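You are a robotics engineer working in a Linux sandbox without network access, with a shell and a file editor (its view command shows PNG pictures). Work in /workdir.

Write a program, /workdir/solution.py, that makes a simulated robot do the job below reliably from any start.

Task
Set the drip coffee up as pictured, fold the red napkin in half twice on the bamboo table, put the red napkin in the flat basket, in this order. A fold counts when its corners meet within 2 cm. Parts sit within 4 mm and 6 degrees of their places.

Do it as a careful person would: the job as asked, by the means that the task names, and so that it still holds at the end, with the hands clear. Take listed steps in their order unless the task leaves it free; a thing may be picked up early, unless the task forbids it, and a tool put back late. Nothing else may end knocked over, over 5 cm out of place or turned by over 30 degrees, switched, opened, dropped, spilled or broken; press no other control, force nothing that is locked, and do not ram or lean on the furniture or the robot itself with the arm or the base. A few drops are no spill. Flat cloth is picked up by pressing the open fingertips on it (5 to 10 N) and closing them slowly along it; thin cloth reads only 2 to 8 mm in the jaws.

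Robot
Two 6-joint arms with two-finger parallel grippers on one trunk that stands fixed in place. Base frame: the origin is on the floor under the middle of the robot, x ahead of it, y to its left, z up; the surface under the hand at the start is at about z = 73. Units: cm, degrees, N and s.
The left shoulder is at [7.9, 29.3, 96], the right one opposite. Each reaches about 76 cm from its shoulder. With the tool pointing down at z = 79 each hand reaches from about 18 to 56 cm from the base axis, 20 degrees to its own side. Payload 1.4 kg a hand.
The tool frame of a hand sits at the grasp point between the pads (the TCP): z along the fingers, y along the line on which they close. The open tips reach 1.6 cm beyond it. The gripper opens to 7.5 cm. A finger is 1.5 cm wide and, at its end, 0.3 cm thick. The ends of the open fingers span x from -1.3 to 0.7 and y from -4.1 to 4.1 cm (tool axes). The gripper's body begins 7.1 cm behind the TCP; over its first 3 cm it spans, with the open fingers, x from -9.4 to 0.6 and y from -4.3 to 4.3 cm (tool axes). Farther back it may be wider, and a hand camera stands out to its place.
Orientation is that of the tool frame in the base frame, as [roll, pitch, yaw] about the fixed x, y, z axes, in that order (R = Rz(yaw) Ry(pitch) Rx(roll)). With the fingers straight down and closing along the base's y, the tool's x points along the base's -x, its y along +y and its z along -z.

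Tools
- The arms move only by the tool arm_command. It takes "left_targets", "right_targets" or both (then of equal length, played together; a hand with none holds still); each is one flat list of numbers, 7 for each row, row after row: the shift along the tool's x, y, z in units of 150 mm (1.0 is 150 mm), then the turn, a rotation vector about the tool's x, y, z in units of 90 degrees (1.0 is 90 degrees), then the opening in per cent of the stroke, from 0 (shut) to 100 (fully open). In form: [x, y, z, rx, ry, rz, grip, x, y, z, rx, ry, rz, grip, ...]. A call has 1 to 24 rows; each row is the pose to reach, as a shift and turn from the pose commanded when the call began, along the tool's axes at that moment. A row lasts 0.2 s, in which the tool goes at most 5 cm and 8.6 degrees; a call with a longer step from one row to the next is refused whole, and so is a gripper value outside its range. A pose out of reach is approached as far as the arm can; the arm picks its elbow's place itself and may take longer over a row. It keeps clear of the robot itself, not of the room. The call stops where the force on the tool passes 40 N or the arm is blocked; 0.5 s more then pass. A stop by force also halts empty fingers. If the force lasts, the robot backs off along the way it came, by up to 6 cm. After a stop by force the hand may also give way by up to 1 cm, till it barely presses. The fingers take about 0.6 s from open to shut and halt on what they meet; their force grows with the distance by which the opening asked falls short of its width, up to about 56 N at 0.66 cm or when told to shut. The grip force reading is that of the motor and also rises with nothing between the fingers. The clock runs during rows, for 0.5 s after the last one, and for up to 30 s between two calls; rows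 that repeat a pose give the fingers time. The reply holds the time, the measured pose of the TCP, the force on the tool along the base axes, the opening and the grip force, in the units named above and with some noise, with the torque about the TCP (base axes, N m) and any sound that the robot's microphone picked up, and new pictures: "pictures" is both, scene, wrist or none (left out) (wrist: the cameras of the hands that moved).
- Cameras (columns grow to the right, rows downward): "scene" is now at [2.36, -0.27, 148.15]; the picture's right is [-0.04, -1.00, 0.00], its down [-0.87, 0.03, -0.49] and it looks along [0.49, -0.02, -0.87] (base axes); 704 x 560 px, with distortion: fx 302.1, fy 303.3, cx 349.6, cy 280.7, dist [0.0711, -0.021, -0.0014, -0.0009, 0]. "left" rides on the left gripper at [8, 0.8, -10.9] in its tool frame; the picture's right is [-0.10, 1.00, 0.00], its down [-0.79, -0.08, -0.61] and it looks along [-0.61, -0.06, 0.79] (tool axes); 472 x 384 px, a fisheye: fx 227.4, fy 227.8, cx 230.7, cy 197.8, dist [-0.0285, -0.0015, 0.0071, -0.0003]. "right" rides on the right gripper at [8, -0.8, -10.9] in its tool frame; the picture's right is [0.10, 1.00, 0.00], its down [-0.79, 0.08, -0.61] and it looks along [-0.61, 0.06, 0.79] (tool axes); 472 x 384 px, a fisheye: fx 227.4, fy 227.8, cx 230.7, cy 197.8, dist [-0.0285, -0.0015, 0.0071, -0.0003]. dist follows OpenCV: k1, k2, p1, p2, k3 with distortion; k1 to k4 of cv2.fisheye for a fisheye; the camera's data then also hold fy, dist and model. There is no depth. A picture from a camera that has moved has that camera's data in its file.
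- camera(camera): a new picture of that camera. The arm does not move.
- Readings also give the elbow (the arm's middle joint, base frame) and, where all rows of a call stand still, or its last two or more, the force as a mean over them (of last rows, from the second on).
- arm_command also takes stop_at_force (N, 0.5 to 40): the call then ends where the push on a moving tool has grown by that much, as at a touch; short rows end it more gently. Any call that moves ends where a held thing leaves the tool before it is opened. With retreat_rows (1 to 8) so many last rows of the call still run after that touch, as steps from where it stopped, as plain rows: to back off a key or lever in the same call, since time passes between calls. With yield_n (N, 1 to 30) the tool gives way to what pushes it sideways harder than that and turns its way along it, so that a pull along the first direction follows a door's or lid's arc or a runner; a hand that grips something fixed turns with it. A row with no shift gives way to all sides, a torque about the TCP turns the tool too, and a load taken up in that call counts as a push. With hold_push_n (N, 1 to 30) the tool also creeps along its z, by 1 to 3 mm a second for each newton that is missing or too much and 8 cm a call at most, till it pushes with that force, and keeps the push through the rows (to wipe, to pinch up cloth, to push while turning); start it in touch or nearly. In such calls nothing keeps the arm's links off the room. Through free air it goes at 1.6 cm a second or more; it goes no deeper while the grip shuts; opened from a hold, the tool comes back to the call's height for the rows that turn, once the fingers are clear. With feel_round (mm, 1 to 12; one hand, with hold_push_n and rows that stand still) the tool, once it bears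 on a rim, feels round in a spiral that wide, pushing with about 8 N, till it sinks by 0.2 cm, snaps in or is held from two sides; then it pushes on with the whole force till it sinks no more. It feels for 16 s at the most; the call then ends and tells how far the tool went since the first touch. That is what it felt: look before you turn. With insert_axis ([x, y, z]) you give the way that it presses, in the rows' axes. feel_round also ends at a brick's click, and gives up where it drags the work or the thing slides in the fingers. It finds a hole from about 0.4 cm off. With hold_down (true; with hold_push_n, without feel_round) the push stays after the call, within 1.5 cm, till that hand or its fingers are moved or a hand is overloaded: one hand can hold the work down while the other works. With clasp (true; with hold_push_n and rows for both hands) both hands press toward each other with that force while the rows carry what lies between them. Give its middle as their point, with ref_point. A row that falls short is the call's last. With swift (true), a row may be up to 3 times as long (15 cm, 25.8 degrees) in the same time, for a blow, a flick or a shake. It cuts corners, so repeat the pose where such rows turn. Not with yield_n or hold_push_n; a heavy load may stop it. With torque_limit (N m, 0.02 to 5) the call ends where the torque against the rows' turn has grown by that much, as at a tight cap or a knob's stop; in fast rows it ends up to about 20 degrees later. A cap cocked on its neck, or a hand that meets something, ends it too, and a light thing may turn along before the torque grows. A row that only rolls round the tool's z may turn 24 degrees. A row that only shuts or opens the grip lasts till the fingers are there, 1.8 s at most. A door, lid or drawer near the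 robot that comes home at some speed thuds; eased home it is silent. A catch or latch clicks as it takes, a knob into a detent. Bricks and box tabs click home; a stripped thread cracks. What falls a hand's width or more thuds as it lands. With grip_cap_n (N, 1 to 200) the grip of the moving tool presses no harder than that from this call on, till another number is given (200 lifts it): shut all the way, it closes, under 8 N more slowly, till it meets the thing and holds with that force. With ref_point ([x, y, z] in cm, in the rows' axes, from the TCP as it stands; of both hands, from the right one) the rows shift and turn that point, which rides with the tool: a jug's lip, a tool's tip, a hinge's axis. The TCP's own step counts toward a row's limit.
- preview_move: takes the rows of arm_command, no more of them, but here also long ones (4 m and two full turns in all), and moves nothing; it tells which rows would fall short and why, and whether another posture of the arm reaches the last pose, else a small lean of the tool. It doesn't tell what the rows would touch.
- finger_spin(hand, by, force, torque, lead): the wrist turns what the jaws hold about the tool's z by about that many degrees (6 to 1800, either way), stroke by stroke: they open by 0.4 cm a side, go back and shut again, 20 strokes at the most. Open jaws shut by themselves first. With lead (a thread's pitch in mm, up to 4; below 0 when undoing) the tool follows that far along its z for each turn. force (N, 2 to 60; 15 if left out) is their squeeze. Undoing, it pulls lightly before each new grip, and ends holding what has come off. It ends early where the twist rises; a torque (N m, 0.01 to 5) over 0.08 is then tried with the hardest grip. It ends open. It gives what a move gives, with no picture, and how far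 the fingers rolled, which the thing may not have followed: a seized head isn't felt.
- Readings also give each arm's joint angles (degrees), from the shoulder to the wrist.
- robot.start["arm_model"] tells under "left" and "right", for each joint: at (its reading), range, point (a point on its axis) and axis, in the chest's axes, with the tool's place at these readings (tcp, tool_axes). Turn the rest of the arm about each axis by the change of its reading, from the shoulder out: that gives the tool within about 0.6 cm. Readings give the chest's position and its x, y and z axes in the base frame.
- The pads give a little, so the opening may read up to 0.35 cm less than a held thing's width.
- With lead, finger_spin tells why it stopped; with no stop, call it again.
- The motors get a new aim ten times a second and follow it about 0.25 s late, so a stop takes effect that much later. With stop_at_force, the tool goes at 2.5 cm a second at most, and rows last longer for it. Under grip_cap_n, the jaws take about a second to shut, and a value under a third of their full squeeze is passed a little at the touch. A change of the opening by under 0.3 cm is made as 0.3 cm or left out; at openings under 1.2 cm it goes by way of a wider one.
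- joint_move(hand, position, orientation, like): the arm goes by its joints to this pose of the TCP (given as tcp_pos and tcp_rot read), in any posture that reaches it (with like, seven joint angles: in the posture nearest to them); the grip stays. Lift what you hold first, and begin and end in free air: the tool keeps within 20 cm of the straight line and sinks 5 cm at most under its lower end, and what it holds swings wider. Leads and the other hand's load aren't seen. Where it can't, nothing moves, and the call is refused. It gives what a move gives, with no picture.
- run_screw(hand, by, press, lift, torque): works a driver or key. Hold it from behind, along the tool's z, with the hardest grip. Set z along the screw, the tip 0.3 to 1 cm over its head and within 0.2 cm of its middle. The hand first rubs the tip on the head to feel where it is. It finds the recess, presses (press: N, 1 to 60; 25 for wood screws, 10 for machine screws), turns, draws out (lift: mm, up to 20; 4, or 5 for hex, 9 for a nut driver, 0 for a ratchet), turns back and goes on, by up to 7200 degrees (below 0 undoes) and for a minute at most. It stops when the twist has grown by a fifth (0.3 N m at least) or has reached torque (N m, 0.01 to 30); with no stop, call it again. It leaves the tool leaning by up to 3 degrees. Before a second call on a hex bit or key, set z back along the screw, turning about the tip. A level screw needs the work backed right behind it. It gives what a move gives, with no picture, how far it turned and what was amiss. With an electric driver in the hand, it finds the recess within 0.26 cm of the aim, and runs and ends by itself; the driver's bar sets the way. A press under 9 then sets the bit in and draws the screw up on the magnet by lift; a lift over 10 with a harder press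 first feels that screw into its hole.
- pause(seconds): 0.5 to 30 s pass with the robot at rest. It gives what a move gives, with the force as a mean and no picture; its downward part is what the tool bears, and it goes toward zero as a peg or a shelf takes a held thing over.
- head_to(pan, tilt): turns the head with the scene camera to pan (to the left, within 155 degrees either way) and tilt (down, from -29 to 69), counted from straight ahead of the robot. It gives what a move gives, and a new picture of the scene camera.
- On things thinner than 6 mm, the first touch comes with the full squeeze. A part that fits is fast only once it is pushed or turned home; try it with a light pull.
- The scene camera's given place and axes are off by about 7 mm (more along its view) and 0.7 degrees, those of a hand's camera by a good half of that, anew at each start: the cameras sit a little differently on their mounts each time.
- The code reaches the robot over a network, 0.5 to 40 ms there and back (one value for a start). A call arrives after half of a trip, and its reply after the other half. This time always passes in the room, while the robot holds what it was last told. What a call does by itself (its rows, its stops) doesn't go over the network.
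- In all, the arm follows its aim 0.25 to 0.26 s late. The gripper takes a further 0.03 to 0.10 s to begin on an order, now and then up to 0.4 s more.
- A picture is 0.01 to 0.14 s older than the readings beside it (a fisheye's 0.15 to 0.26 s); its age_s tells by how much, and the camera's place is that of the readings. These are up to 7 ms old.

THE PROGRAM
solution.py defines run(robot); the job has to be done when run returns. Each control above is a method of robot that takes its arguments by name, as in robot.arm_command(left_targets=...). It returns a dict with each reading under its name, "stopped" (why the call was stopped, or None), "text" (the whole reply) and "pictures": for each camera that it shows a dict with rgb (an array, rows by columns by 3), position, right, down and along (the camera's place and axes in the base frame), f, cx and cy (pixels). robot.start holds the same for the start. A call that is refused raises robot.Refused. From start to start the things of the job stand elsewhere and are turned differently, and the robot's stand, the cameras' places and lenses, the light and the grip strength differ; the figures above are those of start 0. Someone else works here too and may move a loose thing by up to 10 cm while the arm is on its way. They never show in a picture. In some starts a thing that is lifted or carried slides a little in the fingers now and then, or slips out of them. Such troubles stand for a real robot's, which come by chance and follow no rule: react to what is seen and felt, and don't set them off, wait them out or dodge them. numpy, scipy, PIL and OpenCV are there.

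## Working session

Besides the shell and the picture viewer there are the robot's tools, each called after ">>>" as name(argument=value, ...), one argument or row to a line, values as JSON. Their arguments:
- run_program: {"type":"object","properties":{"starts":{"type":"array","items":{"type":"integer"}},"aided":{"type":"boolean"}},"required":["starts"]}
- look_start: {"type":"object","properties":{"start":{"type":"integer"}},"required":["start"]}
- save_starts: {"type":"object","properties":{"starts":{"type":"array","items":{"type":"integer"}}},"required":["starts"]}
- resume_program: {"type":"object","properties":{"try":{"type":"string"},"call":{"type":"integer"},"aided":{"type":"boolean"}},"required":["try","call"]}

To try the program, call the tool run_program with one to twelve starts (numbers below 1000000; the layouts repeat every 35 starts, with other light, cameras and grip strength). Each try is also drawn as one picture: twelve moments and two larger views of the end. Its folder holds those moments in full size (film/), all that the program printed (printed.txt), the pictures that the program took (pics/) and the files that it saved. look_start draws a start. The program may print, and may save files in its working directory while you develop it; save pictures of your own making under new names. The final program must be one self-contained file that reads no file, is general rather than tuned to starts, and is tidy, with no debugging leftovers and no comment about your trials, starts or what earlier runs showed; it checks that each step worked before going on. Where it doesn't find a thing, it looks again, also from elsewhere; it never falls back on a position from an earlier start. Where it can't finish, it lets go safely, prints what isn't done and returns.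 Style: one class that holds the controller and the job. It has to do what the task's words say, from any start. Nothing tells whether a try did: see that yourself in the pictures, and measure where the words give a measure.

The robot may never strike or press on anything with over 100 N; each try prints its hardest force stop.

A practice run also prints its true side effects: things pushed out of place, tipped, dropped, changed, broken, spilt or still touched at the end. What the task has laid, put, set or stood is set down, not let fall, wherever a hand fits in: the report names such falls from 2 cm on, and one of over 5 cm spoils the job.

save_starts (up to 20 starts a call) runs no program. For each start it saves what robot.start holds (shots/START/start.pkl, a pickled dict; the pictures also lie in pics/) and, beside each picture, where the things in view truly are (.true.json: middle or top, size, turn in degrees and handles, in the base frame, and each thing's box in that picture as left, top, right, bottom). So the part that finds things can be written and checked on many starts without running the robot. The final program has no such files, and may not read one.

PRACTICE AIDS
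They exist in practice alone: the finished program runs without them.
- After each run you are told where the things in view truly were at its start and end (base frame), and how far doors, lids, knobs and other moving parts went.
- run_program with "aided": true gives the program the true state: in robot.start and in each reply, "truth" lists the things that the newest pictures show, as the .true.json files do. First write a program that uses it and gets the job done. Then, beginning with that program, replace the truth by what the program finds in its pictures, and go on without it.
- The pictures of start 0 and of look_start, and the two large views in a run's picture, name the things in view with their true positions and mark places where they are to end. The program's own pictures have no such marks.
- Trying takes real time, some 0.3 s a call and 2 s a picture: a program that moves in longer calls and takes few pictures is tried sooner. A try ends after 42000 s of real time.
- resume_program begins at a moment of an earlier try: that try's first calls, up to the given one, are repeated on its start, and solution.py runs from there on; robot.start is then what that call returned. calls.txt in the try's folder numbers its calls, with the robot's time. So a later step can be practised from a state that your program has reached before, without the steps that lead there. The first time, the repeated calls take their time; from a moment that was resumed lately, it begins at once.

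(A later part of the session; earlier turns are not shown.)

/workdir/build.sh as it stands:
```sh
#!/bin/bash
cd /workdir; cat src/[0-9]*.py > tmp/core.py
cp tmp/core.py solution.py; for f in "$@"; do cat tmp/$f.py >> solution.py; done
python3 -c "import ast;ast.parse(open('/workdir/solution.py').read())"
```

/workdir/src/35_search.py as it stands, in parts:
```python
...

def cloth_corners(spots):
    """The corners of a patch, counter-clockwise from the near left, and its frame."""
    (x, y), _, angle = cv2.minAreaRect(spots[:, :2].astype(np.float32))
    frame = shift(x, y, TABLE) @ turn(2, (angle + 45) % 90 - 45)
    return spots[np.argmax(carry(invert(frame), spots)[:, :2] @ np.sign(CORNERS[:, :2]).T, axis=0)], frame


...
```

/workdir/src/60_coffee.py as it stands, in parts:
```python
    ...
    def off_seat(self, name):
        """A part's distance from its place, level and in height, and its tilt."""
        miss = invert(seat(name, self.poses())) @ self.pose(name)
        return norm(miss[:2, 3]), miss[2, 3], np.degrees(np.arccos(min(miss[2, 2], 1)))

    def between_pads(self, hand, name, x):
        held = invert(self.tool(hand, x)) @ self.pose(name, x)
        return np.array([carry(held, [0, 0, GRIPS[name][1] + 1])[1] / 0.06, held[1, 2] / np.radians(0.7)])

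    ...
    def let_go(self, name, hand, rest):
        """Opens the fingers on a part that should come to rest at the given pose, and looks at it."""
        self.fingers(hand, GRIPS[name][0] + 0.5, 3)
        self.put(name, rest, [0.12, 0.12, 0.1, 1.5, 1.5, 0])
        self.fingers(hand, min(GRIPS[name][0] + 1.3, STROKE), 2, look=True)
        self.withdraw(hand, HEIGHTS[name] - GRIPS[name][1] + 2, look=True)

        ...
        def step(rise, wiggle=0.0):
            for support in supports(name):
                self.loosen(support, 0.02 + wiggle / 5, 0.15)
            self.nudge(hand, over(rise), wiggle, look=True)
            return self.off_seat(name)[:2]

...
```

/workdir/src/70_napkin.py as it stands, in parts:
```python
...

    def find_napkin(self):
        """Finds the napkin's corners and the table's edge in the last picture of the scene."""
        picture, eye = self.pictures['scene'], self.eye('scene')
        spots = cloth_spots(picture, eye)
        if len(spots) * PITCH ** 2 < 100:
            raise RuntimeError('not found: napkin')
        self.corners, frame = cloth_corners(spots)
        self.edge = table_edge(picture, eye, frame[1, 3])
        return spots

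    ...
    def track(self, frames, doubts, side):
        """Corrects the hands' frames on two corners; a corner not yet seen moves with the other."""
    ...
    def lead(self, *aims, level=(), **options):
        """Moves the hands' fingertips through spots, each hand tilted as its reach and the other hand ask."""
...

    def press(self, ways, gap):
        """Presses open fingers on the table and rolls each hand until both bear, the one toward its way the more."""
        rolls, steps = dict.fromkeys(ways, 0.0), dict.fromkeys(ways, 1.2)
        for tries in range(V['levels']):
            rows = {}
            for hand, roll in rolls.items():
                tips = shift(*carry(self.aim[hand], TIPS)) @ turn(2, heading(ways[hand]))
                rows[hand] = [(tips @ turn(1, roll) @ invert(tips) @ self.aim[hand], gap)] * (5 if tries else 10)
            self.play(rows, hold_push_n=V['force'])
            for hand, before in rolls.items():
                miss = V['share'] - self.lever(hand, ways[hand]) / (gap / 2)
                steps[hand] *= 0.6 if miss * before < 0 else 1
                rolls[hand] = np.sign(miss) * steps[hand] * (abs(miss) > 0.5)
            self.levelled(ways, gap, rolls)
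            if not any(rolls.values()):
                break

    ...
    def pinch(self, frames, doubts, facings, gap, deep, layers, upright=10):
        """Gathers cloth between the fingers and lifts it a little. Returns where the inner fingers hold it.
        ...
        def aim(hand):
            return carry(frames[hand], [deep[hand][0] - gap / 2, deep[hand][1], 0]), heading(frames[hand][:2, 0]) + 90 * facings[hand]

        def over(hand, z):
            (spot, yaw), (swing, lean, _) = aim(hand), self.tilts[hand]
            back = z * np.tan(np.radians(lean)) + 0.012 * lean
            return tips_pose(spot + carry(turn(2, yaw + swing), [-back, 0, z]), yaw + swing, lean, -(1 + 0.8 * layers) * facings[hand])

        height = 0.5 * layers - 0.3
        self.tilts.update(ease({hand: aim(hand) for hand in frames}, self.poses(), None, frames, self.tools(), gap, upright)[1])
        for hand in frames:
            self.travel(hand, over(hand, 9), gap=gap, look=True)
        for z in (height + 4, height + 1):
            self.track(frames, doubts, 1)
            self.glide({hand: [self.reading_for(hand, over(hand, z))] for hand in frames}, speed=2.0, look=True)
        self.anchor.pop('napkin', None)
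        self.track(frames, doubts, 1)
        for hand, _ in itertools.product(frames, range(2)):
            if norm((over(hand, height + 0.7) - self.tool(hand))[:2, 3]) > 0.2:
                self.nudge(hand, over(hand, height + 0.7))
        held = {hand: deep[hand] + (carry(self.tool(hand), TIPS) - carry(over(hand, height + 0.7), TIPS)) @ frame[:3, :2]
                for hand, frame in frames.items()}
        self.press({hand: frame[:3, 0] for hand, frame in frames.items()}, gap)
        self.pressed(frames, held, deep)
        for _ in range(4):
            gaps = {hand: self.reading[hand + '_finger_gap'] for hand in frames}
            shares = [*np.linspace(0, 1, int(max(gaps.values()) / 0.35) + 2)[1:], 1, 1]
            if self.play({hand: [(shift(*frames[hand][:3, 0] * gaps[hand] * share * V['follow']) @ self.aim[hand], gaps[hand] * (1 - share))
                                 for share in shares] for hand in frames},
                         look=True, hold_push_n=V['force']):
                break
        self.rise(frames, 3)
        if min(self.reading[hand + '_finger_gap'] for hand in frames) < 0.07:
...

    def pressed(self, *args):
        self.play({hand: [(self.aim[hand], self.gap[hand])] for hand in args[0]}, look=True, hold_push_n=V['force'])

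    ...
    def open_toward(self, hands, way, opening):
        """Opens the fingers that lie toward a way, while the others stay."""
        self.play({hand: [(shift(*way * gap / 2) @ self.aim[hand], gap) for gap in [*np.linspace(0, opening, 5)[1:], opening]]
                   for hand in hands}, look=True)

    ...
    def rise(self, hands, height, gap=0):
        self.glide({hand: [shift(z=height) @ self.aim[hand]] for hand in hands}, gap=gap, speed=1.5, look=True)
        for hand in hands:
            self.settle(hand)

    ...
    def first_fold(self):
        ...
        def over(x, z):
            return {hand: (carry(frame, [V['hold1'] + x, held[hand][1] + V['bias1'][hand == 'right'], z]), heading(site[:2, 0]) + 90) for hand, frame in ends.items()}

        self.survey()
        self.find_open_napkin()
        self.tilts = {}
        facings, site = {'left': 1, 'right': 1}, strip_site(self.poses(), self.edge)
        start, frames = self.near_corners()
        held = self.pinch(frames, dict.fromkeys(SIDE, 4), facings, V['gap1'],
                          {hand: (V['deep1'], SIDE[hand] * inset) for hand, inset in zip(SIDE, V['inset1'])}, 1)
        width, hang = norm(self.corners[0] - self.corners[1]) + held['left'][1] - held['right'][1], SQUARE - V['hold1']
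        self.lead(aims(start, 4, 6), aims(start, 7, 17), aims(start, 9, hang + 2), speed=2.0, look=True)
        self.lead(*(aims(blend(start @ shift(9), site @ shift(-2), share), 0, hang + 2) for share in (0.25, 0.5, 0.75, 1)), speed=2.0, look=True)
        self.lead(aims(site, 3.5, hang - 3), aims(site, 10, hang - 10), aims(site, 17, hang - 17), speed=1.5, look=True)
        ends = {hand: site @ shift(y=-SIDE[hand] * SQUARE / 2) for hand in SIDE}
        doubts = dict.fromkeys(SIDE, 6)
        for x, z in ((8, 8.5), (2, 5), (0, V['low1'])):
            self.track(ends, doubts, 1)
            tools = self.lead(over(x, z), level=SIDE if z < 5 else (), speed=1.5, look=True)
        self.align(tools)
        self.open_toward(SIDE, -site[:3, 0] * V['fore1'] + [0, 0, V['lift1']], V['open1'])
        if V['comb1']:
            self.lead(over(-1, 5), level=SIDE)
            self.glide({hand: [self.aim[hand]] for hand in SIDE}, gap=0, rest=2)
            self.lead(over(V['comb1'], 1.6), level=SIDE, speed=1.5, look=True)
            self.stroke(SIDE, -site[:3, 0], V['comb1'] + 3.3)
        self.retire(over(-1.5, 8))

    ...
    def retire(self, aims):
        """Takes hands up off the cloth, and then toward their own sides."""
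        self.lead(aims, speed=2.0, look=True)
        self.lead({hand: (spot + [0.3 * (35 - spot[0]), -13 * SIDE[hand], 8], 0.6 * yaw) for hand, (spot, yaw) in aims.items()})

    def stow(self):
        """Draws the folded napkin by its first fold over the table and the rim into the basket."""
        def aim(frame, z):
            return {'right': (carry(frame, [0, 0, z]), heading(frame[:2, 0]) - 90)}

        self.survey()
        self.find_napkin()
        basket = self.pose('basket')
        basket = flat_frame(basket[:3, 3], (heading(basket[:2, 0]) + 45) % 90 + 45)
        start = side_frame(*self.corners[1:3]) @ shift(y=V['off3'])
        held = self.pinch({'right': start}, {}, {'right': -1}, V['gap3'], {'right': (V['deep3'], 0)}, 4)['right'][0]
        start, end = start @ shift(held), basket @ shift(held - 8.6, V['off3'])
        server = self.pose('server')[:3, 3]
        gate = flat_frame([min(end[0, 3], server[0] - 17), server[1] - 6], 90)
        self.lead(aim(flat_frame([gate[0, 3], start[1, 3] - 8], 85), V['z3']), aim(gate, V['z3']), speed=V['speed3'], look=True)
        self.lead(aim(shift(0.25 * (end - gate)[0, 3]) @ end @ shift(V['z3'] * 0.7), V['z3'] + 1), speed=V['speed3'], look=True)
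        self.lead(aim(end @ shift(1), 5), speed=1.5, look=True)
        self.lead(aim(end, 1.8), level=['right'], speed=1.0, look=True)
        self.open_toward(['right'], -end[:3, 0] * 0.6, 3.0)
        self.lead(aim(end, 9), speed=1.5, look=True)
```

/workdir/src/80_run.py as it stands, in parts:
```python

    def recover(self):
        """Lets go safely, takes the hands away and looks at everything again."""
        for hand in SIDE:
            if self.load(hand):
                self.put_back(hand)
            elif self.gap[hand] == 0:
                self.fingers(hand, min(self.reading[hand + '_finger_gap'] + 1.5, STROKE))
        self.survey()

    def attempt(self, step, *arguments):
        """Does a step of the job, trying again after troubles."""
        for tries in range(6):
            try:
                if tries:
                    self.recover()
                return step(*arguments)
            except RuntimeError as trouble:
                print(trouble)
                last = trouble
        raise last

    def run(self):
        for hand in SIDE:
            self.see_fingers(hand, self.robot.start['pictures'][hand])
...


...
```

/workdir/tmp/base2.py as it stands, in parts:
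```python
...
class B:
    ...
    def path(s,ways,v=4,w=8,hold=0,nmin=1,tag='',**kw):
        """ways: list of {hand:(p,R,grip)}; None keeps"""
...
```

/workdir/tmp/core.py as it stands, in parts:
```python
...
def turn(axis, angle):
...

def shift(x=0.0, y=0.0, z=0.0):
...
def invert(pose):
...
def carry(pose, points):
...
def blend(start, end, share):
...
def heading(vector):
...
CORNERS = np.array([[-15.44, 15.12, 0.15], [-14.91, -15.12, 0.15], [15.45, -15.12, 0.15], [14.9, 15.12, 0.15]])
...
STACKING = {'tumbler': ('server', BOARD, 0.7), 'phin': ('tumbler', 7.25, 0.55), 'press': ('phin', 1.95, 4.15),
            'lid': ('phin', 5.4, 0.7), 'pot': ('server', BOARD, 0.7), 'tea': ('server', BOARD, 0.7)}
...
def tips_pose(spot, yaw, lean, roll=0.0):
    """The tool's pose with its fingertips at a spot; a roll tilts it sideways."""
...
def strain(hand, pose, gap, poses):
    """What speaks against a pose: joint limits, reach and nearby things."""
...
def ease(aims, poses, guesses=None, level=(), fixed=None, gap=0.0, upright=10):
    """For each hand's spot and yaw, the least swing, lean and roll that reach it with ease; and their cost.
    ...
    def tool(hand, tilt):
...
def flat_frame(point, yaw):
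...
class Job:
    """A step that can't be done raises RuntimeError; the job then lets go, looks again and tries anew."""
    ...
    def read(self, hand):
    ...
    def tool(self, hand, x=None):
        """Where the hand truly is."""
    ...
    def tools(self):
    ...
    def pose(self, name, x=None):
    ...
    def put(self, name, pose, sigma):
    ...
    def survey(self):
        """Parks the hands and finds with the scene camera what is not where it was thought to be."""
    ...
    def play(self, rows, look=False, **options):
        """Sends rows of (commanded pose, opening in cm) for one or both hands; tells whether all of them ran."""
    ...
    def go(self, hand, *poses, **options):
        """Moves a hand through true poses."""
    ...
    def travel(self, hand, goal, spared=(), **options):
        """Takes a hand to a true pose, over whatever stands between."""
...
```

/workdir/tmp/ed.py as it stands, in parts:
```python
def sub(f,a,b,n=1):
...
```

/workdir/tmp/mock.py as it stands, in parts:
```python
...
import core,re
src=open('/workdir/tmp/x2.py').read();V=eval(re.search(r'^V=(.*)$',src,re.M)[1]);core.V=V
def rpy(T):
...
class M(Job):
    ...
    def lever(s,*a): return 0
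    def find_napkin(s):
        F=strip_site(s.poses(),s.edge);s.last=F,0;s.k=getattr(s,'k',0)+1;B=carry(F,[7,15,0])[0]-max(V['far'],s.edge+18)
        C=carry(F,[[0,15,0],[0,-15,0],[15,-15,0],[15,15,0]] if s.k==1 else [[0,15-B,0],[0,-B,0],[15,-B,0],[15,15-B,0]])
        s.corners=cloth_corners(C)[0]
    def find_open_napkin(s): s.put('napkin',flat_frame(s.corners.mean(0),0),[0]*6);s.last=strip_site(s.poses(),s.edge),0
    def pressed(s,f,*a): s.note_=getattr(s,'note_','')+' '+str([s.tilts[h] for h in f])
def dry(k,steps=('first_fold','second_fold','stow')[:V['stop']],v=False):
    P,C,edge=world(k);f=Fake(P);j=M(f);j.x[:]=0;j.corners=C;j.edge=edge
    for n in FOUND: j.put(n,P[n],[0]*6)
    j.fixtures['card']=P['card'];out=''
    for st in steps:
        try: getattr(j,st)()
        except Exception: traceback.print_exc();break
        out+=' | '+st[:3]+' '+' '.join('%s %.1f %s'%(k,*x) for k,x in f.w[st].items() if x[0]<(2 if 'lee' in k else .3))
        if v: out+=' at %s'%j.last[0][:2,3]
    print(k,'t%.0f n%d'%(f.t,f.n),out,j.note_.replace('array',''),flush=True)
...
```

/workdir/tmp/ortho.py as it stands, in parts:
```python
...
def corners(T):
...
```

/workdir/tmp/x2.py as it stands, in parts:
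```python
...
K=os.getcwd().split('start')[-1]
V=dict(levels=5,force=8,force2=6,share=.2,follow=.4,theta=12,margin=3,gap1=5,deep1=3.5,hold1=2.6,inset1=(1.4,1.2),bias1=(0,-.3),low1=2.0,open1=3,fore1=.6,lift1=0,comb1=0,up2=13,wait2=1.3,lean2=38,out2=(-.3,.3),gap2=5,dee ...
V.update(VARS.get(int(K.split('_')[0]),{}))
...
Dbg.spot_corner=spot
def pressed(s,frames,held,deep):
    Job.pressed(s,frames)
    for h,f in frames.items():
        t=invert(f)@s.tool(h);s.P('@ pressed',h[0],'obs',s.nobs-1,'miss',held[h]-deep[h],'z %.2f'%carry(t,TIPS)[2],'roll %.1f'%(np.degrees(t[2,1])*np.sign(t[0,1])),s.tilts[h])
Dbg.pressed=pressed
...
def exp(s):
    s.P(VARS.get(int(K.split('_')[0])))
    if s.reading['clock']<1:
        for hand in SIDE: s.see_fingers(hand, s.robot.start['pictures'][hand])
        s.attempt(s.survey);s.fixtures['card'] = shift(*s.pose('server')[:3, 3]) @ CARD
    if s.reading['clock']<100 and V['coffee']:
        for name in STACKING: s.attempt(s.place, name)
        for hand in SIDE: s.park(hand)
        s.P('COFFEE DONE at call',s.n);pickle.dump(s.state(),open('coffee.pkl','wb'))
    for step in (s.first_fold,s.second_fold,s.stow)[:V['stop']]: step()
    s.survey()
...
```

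```bash
cd /workdir && cat tmp/ed.py && cat > tmp/e9.py <<'EOF'
from ed import sub
c='/workdir/src/60_coffee.py';n='/workdir/src/70_napkin.py'
sub(c,'''    def between_pads(''','''    def sunk(self, name):
        """Whether the press has dipped into the cup, where little of it shows."""
        if name != 'press' or 'phin' not in self.anchor:
            return False
        level, height, _ = self.off_seat(name)
        return level < 1.5 and height < STACKING[name][2] + 0.8

    def between_pads(''')
sub(c,'''        self.put(name, rest, [0.12, 0.12, 0.1, 1.5, 1.5, 0])
''','''        self.put(name, rest, [0.12, 0.12, 0.1, 1.5, 1.5, 0])
        self.missed.discard(name)
''')
sub('/workdir/src/80_run.py','except RuntimeError as trouble','except (RuntimeError, self.robot.Refused) as trouble')
sub('/workdir/src/35_search.py','def cloth_corners(spots):','def cloth_corners(spots, yaw):')
sub('/workdir/src/35_search.py','counter-clockwise from the near left, and its frame."""','counter-clockwise from the near left as seen along yaw, and its frame."""')
sub('/workdir/src/35_search.py','turn(2, (angle + 45) % 90 - 45)','turn(2, yaw + (angle - yaw + 45) % 90 - 45)')
sub(n,'def find_napkin(self):','def find_napkin(self, yaw=0):')
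sub(n,'cloth_corners(spots)','cloth_corners(spots, yaw)')
sub(n,'def press(self, ways, gap):','def press(self, ways, gap, share, force):')
sub(n,'''            self.play(rows, hold_push_n=V['force'])
''','''            self.play(rows, hold_push_n=force)
''')
sub(n,"miss = V['share'] -","miss = share -")
sub(n,"for hand, frame in frames.items()}, gap)","for hand, frame in frames.items()}, gap, V['share'], V['force'])")
sub(n,'''        height = 0.5 * layers - 0.3
        self.tilts.update(ease({hand: aim(hand) for hand in frames}, self.poses(), None, frames, self.tools(), gap, upright)[1])
        for hand in frames:
            self.travel(hand, over(hand, 9), gap=gap, look=True)
        for z in (height + 4, height + 1):
            self.track(frames, doubts, 1)
''','''        def tilt(guesses):
            self.tilts.update(ease({hand: aim(hand) for hand in frames}, self.poses(), guesses, frames, self.tools(), gap, upright)[1])

        height = 0.5 * layers - 0.3
        tilt(None)
        for hand in frames:
            self.travel(hand, over(hand, 9), gap=gap, look=True)
        for z in (height + 4, height + 1):
            self.track(frames, doubts, 1)
            tilt(self.tilts)
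''')
sub(n,"carry(frame, [V['hold1'] + x,","carry(frame, [V['hold1'][hand == 'right'] + x,")
sub(n,"SQUARE - V['hold1']","SQUARE - 2.6")
s=open(n).read()
a=s.index("        if V['comb1']:");b=s.index("        self.retire(over(-1.5, 8))")
s=s[:a]+s[b:]
s=s[:s.index("    def stow(self):")]+'''    def swivel(self):
        """Turns the folded napkin on the table under pressed fingertips, so that its corners face the basket."""
        def way(yaw, z=0.0):
            frames = (blend(start, end, share) for share in np.linspace(0, 1, 5))
            return [tips_pose(carry(frame, [0, 0, z]), heading(frame[:2, 0]) + yaw, V['lean5']) for frame in frames]

        self.survey()
        self.find_napkin(20)
        x, y, _ = middle = self.corners.mean(0)
        start = flat_frame(middle, heading(self.corners[2:].sum(0) - self.corners[:2].sum(0)))
        end = flat_frame([max(min(x, self.pose('server')[0, 3] - 19), self.edge + 11), min(y, 7)], V['yaw5'])
        poses, gap = self.poses(), V['gap5']
        _, hand, yaw = min((sum(strain(hand, pose, gap, poses) for pose in way(yaw)) + abs(yaw - 45) / 100, hand, yaw)
                           for hand in SIDE for yaw in range(-45, 136, 15))
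        self.travel(hand, way(yaw, 6)[0], gap=gap, look=True)
        self.go(hand, way(yaw, 2.5)[0], speed=2.0, look=True)
        self.press({hand: self.tool(hand)[:3, 1] * [1, 1, 0]}, gap, 0, V['force5'])
        self.pressed({hand: start}, {hand: np.zeros(2)}, {hand: np.zeros(2)}, V['force5'])
        grip = invert(start) @ self.tool(hand)
        for share in (0.5, 1):
            self.go(hand, blend(start, end, share) @ grip, speed=V['speed5'], look=True, hold_push_n=V['force5'])
        self.rise([hand], 6, gap)

    def stow(self):
        """Draws the folded napkin by its corners over the table and the rim into the basket."""
        def aim(frame, z):
            return {'right': (carry(frame, [0, 0, z]), heading(frame[:2, 0]) - 90)}

        self.survey()
        self.find_napkin(0 if V['swivel'] else 20)
        basket, server = self.pose('basket'), self.pose('server')[:3, 3]
        basket = flat_frame(basket[:3, 3], (heading(basket[:2, 0]) + 45) % 90 + 45)
        frames = {'right': flat_frame(self.corners[2], heading(self.corners[1] - self.corners[2]) - 90)}
        deep, inset = self.pinch(frames, {'right': 3}, {'right': -1}, V['gap3'], {'right': (V['deep3'], V['inset3'])}, 4)['right']
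        start, end = frames['right'] @ shift(deep, inset), basket @ shift(deep - 8.6, inset - 7.8)
        gate = flat_frame([max(min(end[0, 3] - 2 * (7.8 - inset), server[0] - 17), self.edge + 8), server[1] - 6], 90)
        rim = blend(gate, end, 0.5) @ shift(1)
        self.lead(aim(flat_frame([gate[0, 3], start[1, 3] - 8], 85), V['z3']), aim(gate, V['z3']), speed=V['speed3'], look=True)
        rim = shift(0.45 * (gate - end)[0, 3]) @ basket @ shift(12, inset - 7.8)
        self.lead(aim(rim, V['z4']), aim(end @ shift(1), V['z4']), speed=V['speed3'], look=True)
        self.lead(aim(end, V['low3']), level=['right'], speed=1.0, look=True)
        self.open_toward(['right'], -end[:3, 0] * 0.6, 3.0)
        self.lead(aim(end, 9), speed=1.5, look=True)
'''.replace("        rim = blend(gate, end, 0.5) @ shift(1)\n","")
s=s.replace('''    def pressed(self, *args):
        self.play({hand: [(self.aim[hand], self.gap[hand])] for hand in args[0]}, look=True, hold_push_n=V['force'])''','''    def pressed(self, frames, held, deep, force):
        self.play({hand: [(self.aim[hand], self.gap[hand])] for hand in frames}, look=True, hold_push_n=force)''').replace("self.pressed(frames, held, deep)\n","self.pressed(frames, held, deep, V['force'])\n")
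open(n,'w').write(s)
x='/workdir/tmp/x2.py'
sub(x,"hold1=2.6","hold1=(4.0,2.5)");sub(x,"bias1=(0,-.3)","bias1=(.4,.1)");sub(x,"lean2=38","lean2=44");sub(x,"inset2=(1.2,1.0)","inset2=(1.2,1.6)");sub(x,"over2=0","over2=-.4")
sub(x,"off3=0,z3=6","swivel=1,gap5=6,force5=5,lean5=0,yaw5=-95,speed5=1.5,inset3=3.5,z3=2.5,z4=4.5,low3=2.3");sub(x,"comb1=0,","")
sub(x,"def pressed(s,frames,held,deep):\n    Job.pressed(s,frames)","def pressed(s,frames,held,deep,force):\n    Job.pressed(s,frames,held,deep,force)")
sub(x,"s.tilts[h])","s.tilts.get(h))")
sub(x,"for step in (s.first_fold,s.second_fold,s.stow)[:V['stop']]: step()","for step in ([s.first_fold,s.second_fold]+[s.swivel]*V['swivel']+[s.stow])[:V['stop']]: step()")
sub(x,"stop=3","stop=4")
m='/workdir/tmp/mock.py'
sub(m,"def find_napkin(s):","def find_napkin(s,yaw=0):")
sub(m,"        s.corners=cloth_corners(C)[0]\n","""        if s.k==3:
            x,y,_=C.mean(0);C=carry(flat_frame([max(min(x,s.pose('server')[0,3]-19),s.edge+11),min(y,7)],-5),CORNERS/2)
        s.corners=cloth_corners(C,yaw)[0]
""")
sub(m,"steps=('first_fold','second_fold','stow')[:V['stop']]","steps=('first_fold','second_fold','swivel','stow')")
sub(m,"str([s.tilts[h] for h in f])","str([s.tilts.get(h) for h in f]+list(f)[:1]).replace(' ','')")
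EOF
cd tmp && python3 e9.py && cd .. && ./build.sh dbg vars x2 && cd tmp && python3 lay.py | head -40 && time python3 mock.py 0 1 2 3 6 9 10 11
```

```text
def sub(f,a,b,n=1):
    f='/workdir/'+f;s=open(f).read();assert a in s,(f,a);assert n==0 or s.count(a)==n,(f,a,s.count(a));open(f,'w').write(s.replace(a,b))Traceback (most recent call last):
  File "/workdir/tmp/e9.py", line 3, in <module>
    sub(c,'''    def between_pads(''','''    def sunk(self, name):
    ~~~^^^^^^^^^^^^^^^^^^^^^^^^^^^^^^^^^^^^^^^^^^^^^^^^^^^^^^^^^^^
            """Whether the press has dipped into the cup, where little of it shows."""
            ^^^^^^^^^^^^^^^^^^^^^^^^^^^^^^^^^^^^^^^^^^^^^^^^^^^^^^^^^^^^^^^^^^^^^^^^^^
    ...<4 lines>...
    
    
        def between_pads(''')
        ^^^^^^^^^^^^^^^^^^^^^
  File "/workdir/tmp/ed.py", line 2, in sub
    f='/workdir/'+f;s=open(f).read();assert a in s,(f,a);assert n==0 or s.count(a)==n,(f,a,s.count(a));open(f,'w').write(s.replace(a,b))
                      ~~~~^^^
FileNotFoundError: [Errno 2] No such file or directory: '/workdir//workdir/src/60_coffee.py'
```

```bash
cd /workdir && cat > tmp/ed.py <<'EOF'
import os
def sub(f,a,b,n=1):
    f=os.path.join('/workdir',f);s=open(f).read();assert a in s,(f,a);assert n==0 or s.count(a)==n,(f,a,s.count(a));open(f,'w').write(s.replace(a,b))
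EOF
cd tmp && python3 e9.py && cd .. && ./build.sh dbg vars x2 && cd tmp && python3 lay.py | head -40 && time python3 mock.py 0 1 2 3 6 9 10 11
```

```text
0 edge 24 nap 46,20 y2 srv 55,-6 y-92 bsk 44,-31 y-91 part ymax 3
1 edge 28 nap 52,12 y5 srv 62,-20 y-80 bsk 48,-43 y-91 part ymax -7
2 edge 28 nap 46,22 y-4 srv 61,-5 y-93 bsk 45,-33 y-99 part ymax 2
3 edge 28 nap 50,18 y1 srv 62,-14 y-80 bsk 54,-38 y-92 part ymax -3
4 edge 28 nap 51,22 y-3 srv 67,-5 y-83 bsk 46,-33 y-85 part ymax 2
5 edge 34 nap 58,13 y-3 srv 70,-15 y-79 bsk 54,-43 y-90 part ymax -9
6 edge 24 nap 45,8 y-0 srv 56,-23 y-94 bsk 43,-47 y-85 part ymax -13
7 edge 18 nap 37,7 y-4 srv 52,-24 y-72 bsk 36,-48 y-91 part ymax -12
8 edge 18 nap 42,16 y3 srv 51,-16 y-81 bsk 38,-38 y-93 part ymax -4
9 edge 34 nap 53,7 y-6 srv 64,-24 y-90 bsk 54,-48 y-94 part ymax -13
10 edge 28 nap 48,23 y-2 srv 66,-6 y-104 bsk 46,-33 y-92 part ymax 2
11 edge 24 nap 42,23 y-3 srv 56,-7 y-81 bsk 42,-33 y-88 part ymax 2
12 edge 28 nap 48,12 y-2 srv 61,-18 y-85 bsk 46,-42 y-90 part ymax -10
13 edge 28 nap 50,26 y-2 srv 58,-5 y-87 bsk 50,-29 y-90 part ymax 7
14 edge 28 nap 51,18 y-3 srv 60,-14 y-90 bsk 51,-38 y-93 part ymax -4
15 edge 28 nap 48,21 y-0 srv 60,-4 y-93 bsk 55,-33 y-88 part ymax 2
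16 edge 34 nap 55,8 y-5 srv 66,-25 y-95 bsk 54,-48 y-83 part ymax -13
17 edge 34 nap 55,11 y-2 srv 66,-22 y-89 bsk 51,-43 y-86 part ymax -10
18 edge 34 nap 58,22 y2 srv 67,-10 y-75 bsk 52,-33 y-88 part ymax 1
19 edge 24 nap 46,17 y4 srv 62,-14 y-91 bsk 41,-37 y-90 part ymax -2
20 edge 24 nap 42,21 y-7 srv 54,-9 y-90 bsk 38,-33 y-91 part ymax 0
21 edge 28 nap 47,12 y1 srv 60,-15 y-89 bsk 48,-42 y-85 part ymax -9
22 edge 0 nap 58,22 y-7 srv 65,-8 y-95 bsk 54,-33 y-92 part ymax -0
23 edge 28 nap 48,7 y0 srv 64,-24 y3 bsk 51,-47 y-87 part ymax -14
24 edge 34 nap 56,11 y-9 srv 67,-19 y-71 bsk 58,-43 y-87 part ymax -7
25 edge 34 nap 57,18 y-2 srv 65,-11 y-93 bsk 52,-38 y-83 part ymax -4
26 edge 24 nap 41,12 y-2 srv 55,-18 y-89 bsk 44,-43 y-88 part ymax -8
27 edge 34 nap 55,11 y-2 srv 66,-21 y91 bsk 55,-42 y-88 part ymax -7
28 edge 28 nap 53,28 y-2 srv 62,-2 y81 bsk 60,-28 y-82 part ymax 7
29 edge 18 nap 37,13 y-0 srv 50,-18 y-91 bsk 39,-43 y-89 part ymax -7
30 edge 34 nap 55,17 y-2 srv 66,-15 y-85 bsk 53,-37 y-92 part ymax -1
31 edge 34 nap 56,12 y-7 srv 68,-16 y-89 bsk 52,-42 y-92 part ymax -9
32 edge 28 nap 47,18 y0 srv 63,-13 y-94 bsk 46,-37 y-90 part ymax -2
33 edge 24 nap 48,12 y-3 srv 61,-22 y-89 bsk 41,-43 y-85 part ymax -9
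34 edge 28 nap 50,16 y-2 srv 60,-13 y-90 bsk 46,-38 y-94 part ymax -4
0 t187 n88  | fir  at [42. 23.] | sec  at [42. 23.] | swi  at [42. 23.] | sto  at [42. 23.]  [([0.,7.,0.]),([0.,7.,0.]),'left'] [([0.,13.,0.]),'left'] [([0.,13.,0.]),'right'] [([0.,10.,0.]),'left'] [([0.,10.,0.]),'right']
1 t185 n89  | fir  at [47.  8.] | sec  at [47.  8.] | swi  at [47.  8.] | sto  at [47.  8.]  [([0.,7.,0.]),([-3.,13.,0.]),'left'] [([0.,13.,0.]),'left'] [([0.,13.,0.]),'right'] [([0.,10.,0.]),'left'] [([0.,10.,0.]),'right']
2 t184 n89  | fir  at [47. 24.] | sec  at [47. 24.] | swi  at [47. 24.] | sto  at [47. 24.]  [([0.,7.,0.]),([0.,7.,0.]),'left'] [([0.,13.,0.]),'left'] [([0.,13.,0.]),'right'] [([0.,10.,0.]),'left'] [([0.,10.,0.]),'right']
3 t185 n89  | fir  at [47. 14.] | sec  at [47. 14.] | swi  at [47. 14.] | sto  at [47. 14.]  [([0.,7.,0.]),([0.,7.,0.]),'left'] [([0.,13.,0.]),'left'] [([0.,13.,0.]),'right'] [([0.,10.,0.]),'left'] [([0.,10.,0.]),'right']
6 t184 n88  | fir  at [42.  6.] | sec  at [42.  6.] | swi  at [42.  6.] | sto  at [42.  6.]  [([0.,7.,0.]),([0.,7.,0.]),'left'] [([0.,13.,0.]),'left'] [([0.,13.,0.]),'right'] [([0.,10.,0.]),'right'] [([0.,10.,0.]),'right']
9 t186 n88  | fir  at [52.  5.] | sec  at [52.  5.] | swi  at [52.  5.] | sto  at [52.  5.]  [([0.,7.,0.]),([0.,7.,0.]),'left'] [([0.,13.,0.]),'left'] [([0.,13.,0.]),'right'] [([0.,10.,0.]),'right'] [([0.,10.,0.]),'right']
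10 t185 n88  | fir  at [47. 23.] | sec  at [47. 23.] | swi  at [47. 23.] | sto  at [47. 23.]  [([0.,7.,0.]),([0.,7.,0.]),'left'] [([0.,13.,0.]),'left'] [([0.,13.,0.]),'right'] [([0.,10.,0.]),'left'] [([0.,10.,0.]),'right']
11 t186 n89  | fir rlee 1.9 open_toward at [42. 21.] | sec  at [42. 21.] | swi  at [42. 21.] | sto  at [42. 21.]  [([0.,7.,0.]),([0.,7.,0.]),'left'] [([0.,13.,0.]),'left'] [([0.,13.,0.]),'right'] [([0.,10.,0.]),'left'] [([0.,10.,0.]),'right']
real	0m32.180s
user	0m31.443s
sys	0m0.103s
```

```bash
cd /workdir && cat > tmp/vars.py <<'EOF'

VARS={595:dict(),596:dict(low1=3),597:dict(force5=3),598:dict(low1=3,swivel=0,inset3=7.6),602:dict(),604:dict(low1=3,inset3=2.5),605:dict(swivel=0,inset3=3.5),607:dict(low1=3,force5=8,inset3=5)}
EOF
./build.sh dbg vars x2 && cd tmp && python3 mock.py 7 29 8 12 && python3 mock.py swivel=0 inset3=7.6 3 2>&1 | tail -3
```

```text
7 t185 n88  | fir llee 0.6 pinch>press rlee -1.7 pinch>press at [41.  4.] | sec  at [41.  4.] | swi  at [41.  4.] | sto  at [41.  4.]  [([-18.,1.,0.]),([-21.,-2.,0.]),'left'] [([3.,13.,0.]),'left'] [([0.,13.,0.]),'right'] [([0.,10.,0.]),'right'] [([0.,10.,0.]),'right']
29 t187 n89  | fir llee -0.9 pinch>press rlee -0.3 pinch>press at [41. 12.] | sec  at [41. 12.] | swi  at [41. 12.] | sto  at [41. 12.]  [([-24.,1.,0.]),([-24.,1.,0.]),'left'] [([3.,13.,0.]),'left'] [([0.,13.,0.]),'right'] [([0.,10.,0.]),'left'] [([0.,10.,0.]),'right']
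8 t187 n88  | fir rlee 1.5 open_toward at [41. 13.] | sec  at [41. 13.] | swi  at [41. 13.] | sto  at [41. 13.]  [([-6.,7.,0.]),([-12.,13.,0.]),'left'] [([3.,13.,0.]),'left'] [([0.,13.,0.]),'right'] [([0.,10.,0.]),'left'] [([0.,10.,0.]),'right']
12 t185 n89  | fir  at [47. 11.] | sec  at [47. 11.] | swi  at [47. 11.] | sto  at [47. 11.]  [([0.,7.,0.]),([0.,7.,0.]),'left'] [([0.,13.,0.]),'left'] [([0.,13.,0.]),'right'] [([0.,10.,0.]),'right'] [([0.,10.,0.]),'right']
3 t185 n89  | fir  at [47. 14.] | sec  at [47. 14.] | swi  at [47. 14.] | sto  at [47. 14.]  [([0.,7.,0.]),([0.,7.,0.]),'left'] [([0.,13.,0.]),'left'] [([0.,13.,0.]),'right'] [([0.,10.,0.]),'left'] [([0.,10.,0.]),'right']
```

>>> run_program(
  starts=[595,596,597,598,602,604,605,607],
  aided=true,
)

```text
start 595: the program ran to its end; ended at 670 s after 279 calls; force stops 0; side effects: none; picture: runs/033_start595/film.png
truly, at the start (base frame, cm): coffee server middle [54.8, -5.6, 73.9], turned -92.0 degrees; small tumbler middle [38.6, 1.0, 76.9], turned -78.0 degrees; phin cup middle [31.9, -9.8, 76.0], turned -90.0 degrees; phin press middle [29.8, 2.6, 75.0], turned -76.0 degrees; phin lid middle [42.6, -7.6, 74.5], turned -97.0 degrees; milk pot middle [32.0, -17.5, 75.3], turned -90.0 degrees; small tea cup middle [42.6, -16.1, 75.1], turned -94.0 degrees; red napkin middle [46.7, 19.9, 73.0], its own corners [[30.3, 34.8, 73.1], [31.8, 4.6, 73.1], [62.1, 5.6, 73.1], [60.6, 35.8, 73.1]], 100% lying open; bamboo table top [60.0, 36.5, 73.0], turned -90.0 degrees; guest basket top [43.6, -31.4, 73.4], turned -91.0 degrees; flat basket middle [43.6, -31.4, 74.2], turned -91.0 degrees
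truly, at the end (base frame, cm): coffee server middle [54.9, -5.6, 73.9], turned -91.0 degrees; small tumbler middle [55.1, -1.8, 78.1], turned -91.0 degrees; phin cup middle [55.1, -1.8, 84.5], turned -121.0 degrees; phin lid middle [55.1, -1.7, 88.4], turned -102.0 degrees; milk pot middle [58.3, -10.5, 76.5], turned -97.0 degrees; small tea cup middle [51.2, -10.4, 76.3], turned -115.0 degrees; red napkin middle [44.5, -30.5, 73.9], its own corners [[50.7, -37.4, 73.9], [50.4, -39.0, 74.6], [48.2, -39.1, 76.1], [49.2, -36.7, 74.0]], 27% lying open; bamboo table top [60.0, 36.5, 73.0], turned -90.0 degrees; guest basket top [43.6, -31.4, 73.4], turned -91.0 degrees; flat basket middle [43.6, -31.4, 74.2], turned -91.0 degrees

start 596: the program ran to its end; ended at 605 s after 266 calls; force stops 0; side effects: none; picture: runs/033_start596/film.png
truly, at the start (base frame, cm): coffee server middle [61.7, -20.1, 73.9], turned -80.0 degrees; small tumbler middle [44.4, -10.0, 76.9], turned -99.0 degrees; phin cup middle [39.4, -19.6, 76.0], turned -87.0 degrees; phin press middle [34.0, -7.3, 75.0], turned -93.0 degrees; phin lid middle [48.2, -19.2, 74.5], turned -87.0 degrees; milk pot middle [39.4, -28.5, 75.3], turned -84.0 degrees; small tea cup middle [48.8, -27.9, 75.1], turned -84.0 degrees; red napkin middle [52.0, 11.3, 73.0], its own corners [[34.8, 25.3, 73.1], [38.0, -4.8, 73.1], [68.2, -2.1, 73.1], [65.0, 27.9, 73.1]], 100% lying open; bamboo table top [65.0, 26.5, 73.0], turned -90.0 degrees; guest basket top [48.1, -43.2, 73.4], turned -91.0 degrees; flat basket middle [48.1, -43.2, 74.2], turned -91.0 degrees
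truly, at the end (base frame, cm): coffee server middle [61.7, -20.1, 73.9], turned -80.0 degrees; small tumbler middle [61.2, -16.5, 78.1], turned -113.0 degrees; phin cup middle [61.2, -16.5, 84.5], turned -120.0 degrees; phin lid middle [61.2, -16.5, 88.4], turned -88.0 degrees; milk pot middle [66.1, -24.2, 76.5], turned -31.0 degrees; small tea cup middle [59.2, -25.5, 76.3], turned -42.0 degrees; red napkin middle [49.0, -41.7, 74.4], its own corners [[56.8, -49.7, 73.5], [55.3, -50.0, 75.5], [55.4, -49.1, 74.6], [54.4, -29.0, 73.1]], 31% lying open; bamboo table top [65.0, 26.5, 73.0], turned -90.0 degrees; guest basket top [48.1, -43.2, 73.4], turned -91.0 degrees; flat basket middle [48.1, -43.2, 74.2], turned -91.0 degrees

start 597: the program ran to its end; ended at 602 s after 265 calls; force stops 0; side effects: none; picture: runs/033_start597/film.png
truly, at the start (base frame, cm): coffee server middle [61.3, -5.0, 73.9], turned -93.0 degrees; small tumbler middle [43.8, 0.7, 76.9], turned -10.0 degrees; phin cup middle [38.0, -8.7, 76.0], turned -90.0 degrees; phin press middle [35.6, 1.7, 75.0], turned 104.0 degrees; phin lid middle [46.1, -8.8, 74.5], turned -90.0 degrees; milk pot middle [36.4, -16.2, 75.3], turned -86.0 degrees; small tea cup middle [43.9, -16.3, 75.1], turned -89.0 degrees; red napkin middle [46.4, 21.7, 73.0], its own corners [[31.4, 38.1, 73.1], [30.1, 7.9, 73.1], [60.4, 6.0, 73.1], [61.7, 36.2, 73.1]], 100% lying open; bamboo table top [65.0, 36.5, 73.0], turned -90.0 degrees; guest basket top [45.3, -32.7, 73.4], turned -99.0 degrees; flat basket middle [45.3, -32.7, 74.2], turned -99.0 degrees
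truly, at the end (base frame, cm): coffee server middle [61.4, -4.9, 73.9], turned -93.0 degrees; small tumbler middle [61.7, -1.3, 78.1], turned 9.0 degrees; phin cup middle [61.7, -1.3, 84.5], turned -46.0 degrees; phin lid middle [61.5, -1.3, 88.4], turned -74.0 degrees; milk pot middle [64.9, -9.9, 76.5], turned -61.0 degrees; small tea cup middle [57.7, -9.6, 76.3], turned -77.0 degrees; red napkin middle [46.1, -33.5, 74.0], its own corners [[50.6, -41.4, 73.7], [51.8, -41.7, 74.3], [51.9, -41.5, 74.5], [50.6, -41.2, 73.8]], 27% lying open; bamboo table top [65.0, 36.5, 73.0], turned -90.0 degrees; guest basket top [45.3, -32.7, 73.4], turned -99.0 degrees; flat basket middle [45.3, -32.7, 74.2], turned -99.0 degrees

start 598: the program ran to its end; ended at 751 s after 327 calls; force stops 0; side effects: none; picture: runs/033_start598/film.png
truly, at the start (base frame, cm): coffee server middle [61.6, -13.7, 73.9], turned -80.0 degrees; small tumbler middle [47.4, -5.9, 76.9], turned -63.0 degrees; phin cup middle [37.1, -13.2, 76.0], turned -85.0 degrees; phin press middle [37.7, -2.9, 75.0], turned -145.0 degrees; phin lid middle [47.8, -14.0, 74.5], turned -90.0 degrees; milk pot middle [37.3, -22.0, 75.3], turned -95.0 degrees; small tea cup middle [46.6, -21.5, 75.1], turned -89.0 degrees; red napkin middle [50.1, 17.5, 73.0], its own corners [[33.8, 32.6, 73.1], [35.1, 2.3, 73.1], [65.4, 3.0, 73.1], [64.1, 33.3, 73.1]], 100% lying open; bamboo table top [65.0, 31.5, 73.0], turned -90.0 degrees; guest basket top [53.9, -37.5, 73.4], turned -92.0 degrees; flat basket middle [53.9, -37.5, 74.2], turned -92.0 degrees
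truly, at the end (base frame, cm): coffee server middle [61.7, -13.6, 73.9], turned -80.0 degrees; small tumbler middle [61.2, -10.0, 78.1], turned -80.0 degrees; phin cup middle [61.2, -9.9, 84.5], turned -114.0 degrees; phin lid middle [61.2, -9.9, 88.4], turned -91.0 degrees; milk pot middle [66.2, -17.7, 76.5], turned -42.0 degrees; small tea cup middle [59.1, -18.9, 76.3], turned -60.0 degrees; red napkin middle [52.6, -37.5, 74.1], its own corners [[60.0, -30.0, 73.6], [61.5, -30.7, 73.5], [49.6, -38.9, 74.4], [59.0, -31.5, 73.5]], 27% lying open; bamboo table top [65.0, 31.5, 73.0], turned -90.0 degrees; guest basket top [53.9, -37.5, 73.4], turned -92.0 degrees; flat basket middle [53.9, -37.5, 74.2], turned -92.0 degrees

start 602: the program ran to its end; ended at 737 s after 306 calls; force stops 0; side effects: none; picture: runs/033_start602/film.png
truly, at the start (base frame, cm): coffee server middle [51.9, -24.5, 73.9], turned -72.0 degrees; small tumbler middle [37.8, -15.2, 76.9], turned -92.0 degrees; phin cup middle [28.8, -23.8, 76.0], turned -84.0 degrees; phin press middle [27.2, -12.2, 75.0], turned -81.0 degrees; phin lid middle [37.8, -23.9, 74.5], turned -89.0 degrees; milk pot middle [26.5, -32.3, 75.3], turned -83.0 degrees; small tea cup middle [36.4, -32.7, 75.1], turned -111.0 degrees; red napkin middle [37.5, 6.6, 73.0], its own corners [[22.8, 23.2, 73.1], [21.0, -7.0, 73.1], [51.3, -9.3, 73.1], [53.0, 20.9, 73.1]], 100% lying open; bamboo table top [55.0, 21.5, 73.0], turned -90.0 degrees; guest basket top [35.7, -47.6, 73.4], turned -91.0 degrees; flat basket middle [35.7, -47.6, 74.2], turned -91.0 degrees
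truly, at the end (base frame, cm): coffee server middle [52.0, -24.5, 73.9], turned -72.0 degrees; small tumbler middle [50.8, -20.9, 78.1], turned -101.0 degrees; phin cup middle [50.9, -20.9, 84.5], turned -130.0 degrees; phin lid middle [51.1, -20.8, 88.4], turned -65.0 degrees; milk pot middle [57.0, -27.9, 76.5], turned 40.0 degrees; small tea cup middle [50.0, -30.2, 76.3], turned 14.0 degrees; red napkin middle [35.5, -47.7, 74.0], its own corners [[42.8, -42.3, 73.5], [44.1, -40.7, 73.8], [44.0, -44.0, 73.8], [41.9, -40.7, 73.5]], 28% lying open; bamboo table top [55.0, 21.5, 73.0], turned -90.0 degrees; guest basket top [35.7, -47.6, 73.4], turned -91.0 degrees; flat basket middle [35.7, -47.6, 74.2], turned -91.0 degrees; teal t-shirt middle [46.6, 50.5, 73.2], its own corners (two of the hem, then the upper outer ends) [[24.7, 32.3, 73.2], [22.3, 65.5, 73.2], [56.3, 76.5, 73.3], [59.8, 26.2, 73.3]], the middle of its top edge [66.8, 52.0, 73.2], 100% lying open

start 604: the program ran to its end; ended at 582 s after 260 calls; force stops 1, the hardest at 40 N; side effects: none; picture: runs/033_start604/film.png
truly, at the start (base frame, cm): coffee server middle [64.5, -24.0, 73.9], turned -90.0 degrees; small tumbler middle [50.0, -13.8, 76.9], turned -97.0 degrees; phin cup middle [43.4, -23.8, 76.0], turned -170.0 degrees; phin press middle [40.1, -12.7, 75.0], turned -91.0 degrees; phin lid middle [52.5, -22.0, 74.5], turned -80.0 degrees; milk pot middle [40.1, -34.0, 75.3], turned -90.0 degrees; small tea cup middle [51.0, -32.2, 75.1], turned -83.0 degrees; red napkin middle [53.2, 6.3, 73.0], its own corners [[39.0, 23.4, 73.1], [36.3, -6.7, 73.1], [66.5, -10.1, 73.1], [69.2, 20.0, 73.1]], 100% lying open; bamboo table top [70.0, 21.5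, 73.0], turned -90.0 degrees; guest basket top [54.0, -48.4, 73.4], turned -94.0 degrees; flat basket middle [54.0, -48.4, 74.2], turned -94.0 degrees
truly, at the end (base frame, cm): coffee server middle [64.5, -24.0, 73.9], turned -90.0 degrees; small tumbler middle [64.6, -20.3, 78.1], turned -109.0 degrees; phin cup middle [64.7, -20.3, 84.5], turned -172.0 degrees; phin lid middle [64.7, -20.4, 88.4], turned -81.0 degrees; milk pot middle [68.1, -28.8, 76.5], turned -39.0 degrees; small tea cup middle [60.8, -28.8, 76.3], turned -49.0 degrees; red napkin middle [55.7, -45.6, 74.3], its own corners [[61.7, -55.1, 73.5], [63.2, -53.9, 75.6], [61.7, -54.9, 75.8], [57.9, -31.5, 73.1]], 32% lying open; bamboo table top [70.0, 21.5, 73.0], turned -90.0 degrees; guest basket top [54.0, -48.4, 73.4], turned -94.0 degrees; flat basket middle [54.0, -48.4, 74.2], turned -94.0 degrees

start 605: the program ran to its end; ended at 585 s after 262 calls; force stops 0; side effects: none; picture: runs/033_start605/film.png
truly, at the start (base frame, cm): coffee server middle [65.5, -5.9, 73.9], turned -104.0 degrees; small tumbler middle [48.7, 1.6, 76.9], turned -78.0 degrees; phin cup middle [37.9, -9.3, 76.0], turned -79.0 degrees; phin press middle [35.5, 0.6, 75.0], turned -106.0 degrees; phin lid middle [47.7, -9.4, 74.5], turned -79.0 degrees; milk pot middle [38.7, -17.6, 75.3], turned -77.0 degrees; small tea cup middle [47.5, -17.5, 75.1], turned -91.0 degrees; red napkin middle [48.2, 22.8, 73.0], its own corners [[32.7, 38.7, 73.1], [32.4, 8.4, 73.1], [62.8, 7.6, 73.1], [63.0, 37.8, 73.1]], 100% lying open; bamboo table top [65.0, 36.5, 73.0], turned -90.0 degrees; guest basket top [45.8, -32.6, 73.4], turned -92.0 degrees; flat basket middle [45.8, -32.6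, 74.2], turned -92.0 degrees
truly, at the end (base frame, cm): coffee server middle [65.6, -5.9, 73.9], turned -104.0 degrees; small tumbler middle [66.6, -2.3, 78.1], turned -74.0 degrees; phin cup middle [66.6, -2.2, 84.5], turned -55.0 degrees; phin lid middle [66.8, -2.2, 88.4], turned -72.0 degrees; milk pot middle [67.8, -11.5, 76.5], turned -51.0 degrees; small tea cup middle [60.9, -9.8, 76.3], turned -77.0 degrees; red napkin middle [46.0, -33.0, 74.0], its own corners [[53.8, -25.8, 73.5], [52.7, -26.4, 75.1], [53.1, -27.1, 74.2], [52.6, -26.3, 73.5]], 25% lying open; bamboo table top [65.0, 36.5, 73.0], turned -90.0 degrees; guest basket top [45.8, -32.6, 73.4], turned -92.0 degrees; flat basket middle [45.8, -32.6, 74.2], turned -92.0 degrees

start 607: the program ran to its end; ended at 610 s after 262 calls; force stops 0; side effects: none; picture: runs/033_start607/film.png
truly, at the start (base frame, cm): coffee server middle [61.4, -17.6, 73.9], turned -85.0 degrees; small tumbler middle [43.5, -9.9, 76.9], turned 165.0 degrees; phin cup middle [38.9, -18.8, 76.0], turned 0.0 degrees; phin press middle [32.5, -11.2, 75.0], turned -7.0 degrees; phin lid middle [47.8, -19.0, 74.5], turned -90.0 degrees; milk pot middle [34.2, -27.9, 75.3], turned 20.0 degrees; small tea cup middle [43.3, -27.2, 75.1], turned -78.0 degrees; red napkin middle [48.7, 11.4, 73.0], its own corners [[33.3, 27.4, 73.1], [32.8, -2.9, 73.1], [63.2, -3.9, 73.1], [63.6, 26.3, 73.1]], 100% lying open; bamboo table top [65.0, 26.5, 73.0], turned -90.0 degrees; guest basket top [46.0, -42.3, 73.4], turned -90.0 degrees; flat basket middle [46.0, -42.3, 74.2], turned -90.0 degrees
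truly, at the end (base frame, cm): coffee server middle [61.3, -17.6, 73.9], turned -85.0 degrees; small tumbler middle [61.1, -13.8, 78.1], turned 153.0 degrees; phin cup middle [61.2, -13.8, 84.5], turned 4.0 degrees; phin lid middle [61.3, -13.6, 88.4], turned -91.0 degrees; milk pot middle [65.3, -22.1, 76.5], turned 133.0 degrees; small tea cup middle [58.1, -22.8, 76.3], turned -34.0 degrees; red napkin middle [46.8, -40.2, 74.6], its own corners [[54.0, -50.7, 73.5], [50.7, -51.2, 74.7], [47.8, -48.2, 75.2], [48.5, -30.3, 73.1]], 31% lying open; bamboo table top [65.0, 26.5, 73.0], turned -90.0 degrees; guest basket top [46.0, -42.4, 73.4], turned -90.0 degrees; flat basket middle [46.0, -42.4, 74.2], turned -90.0 degrees
```

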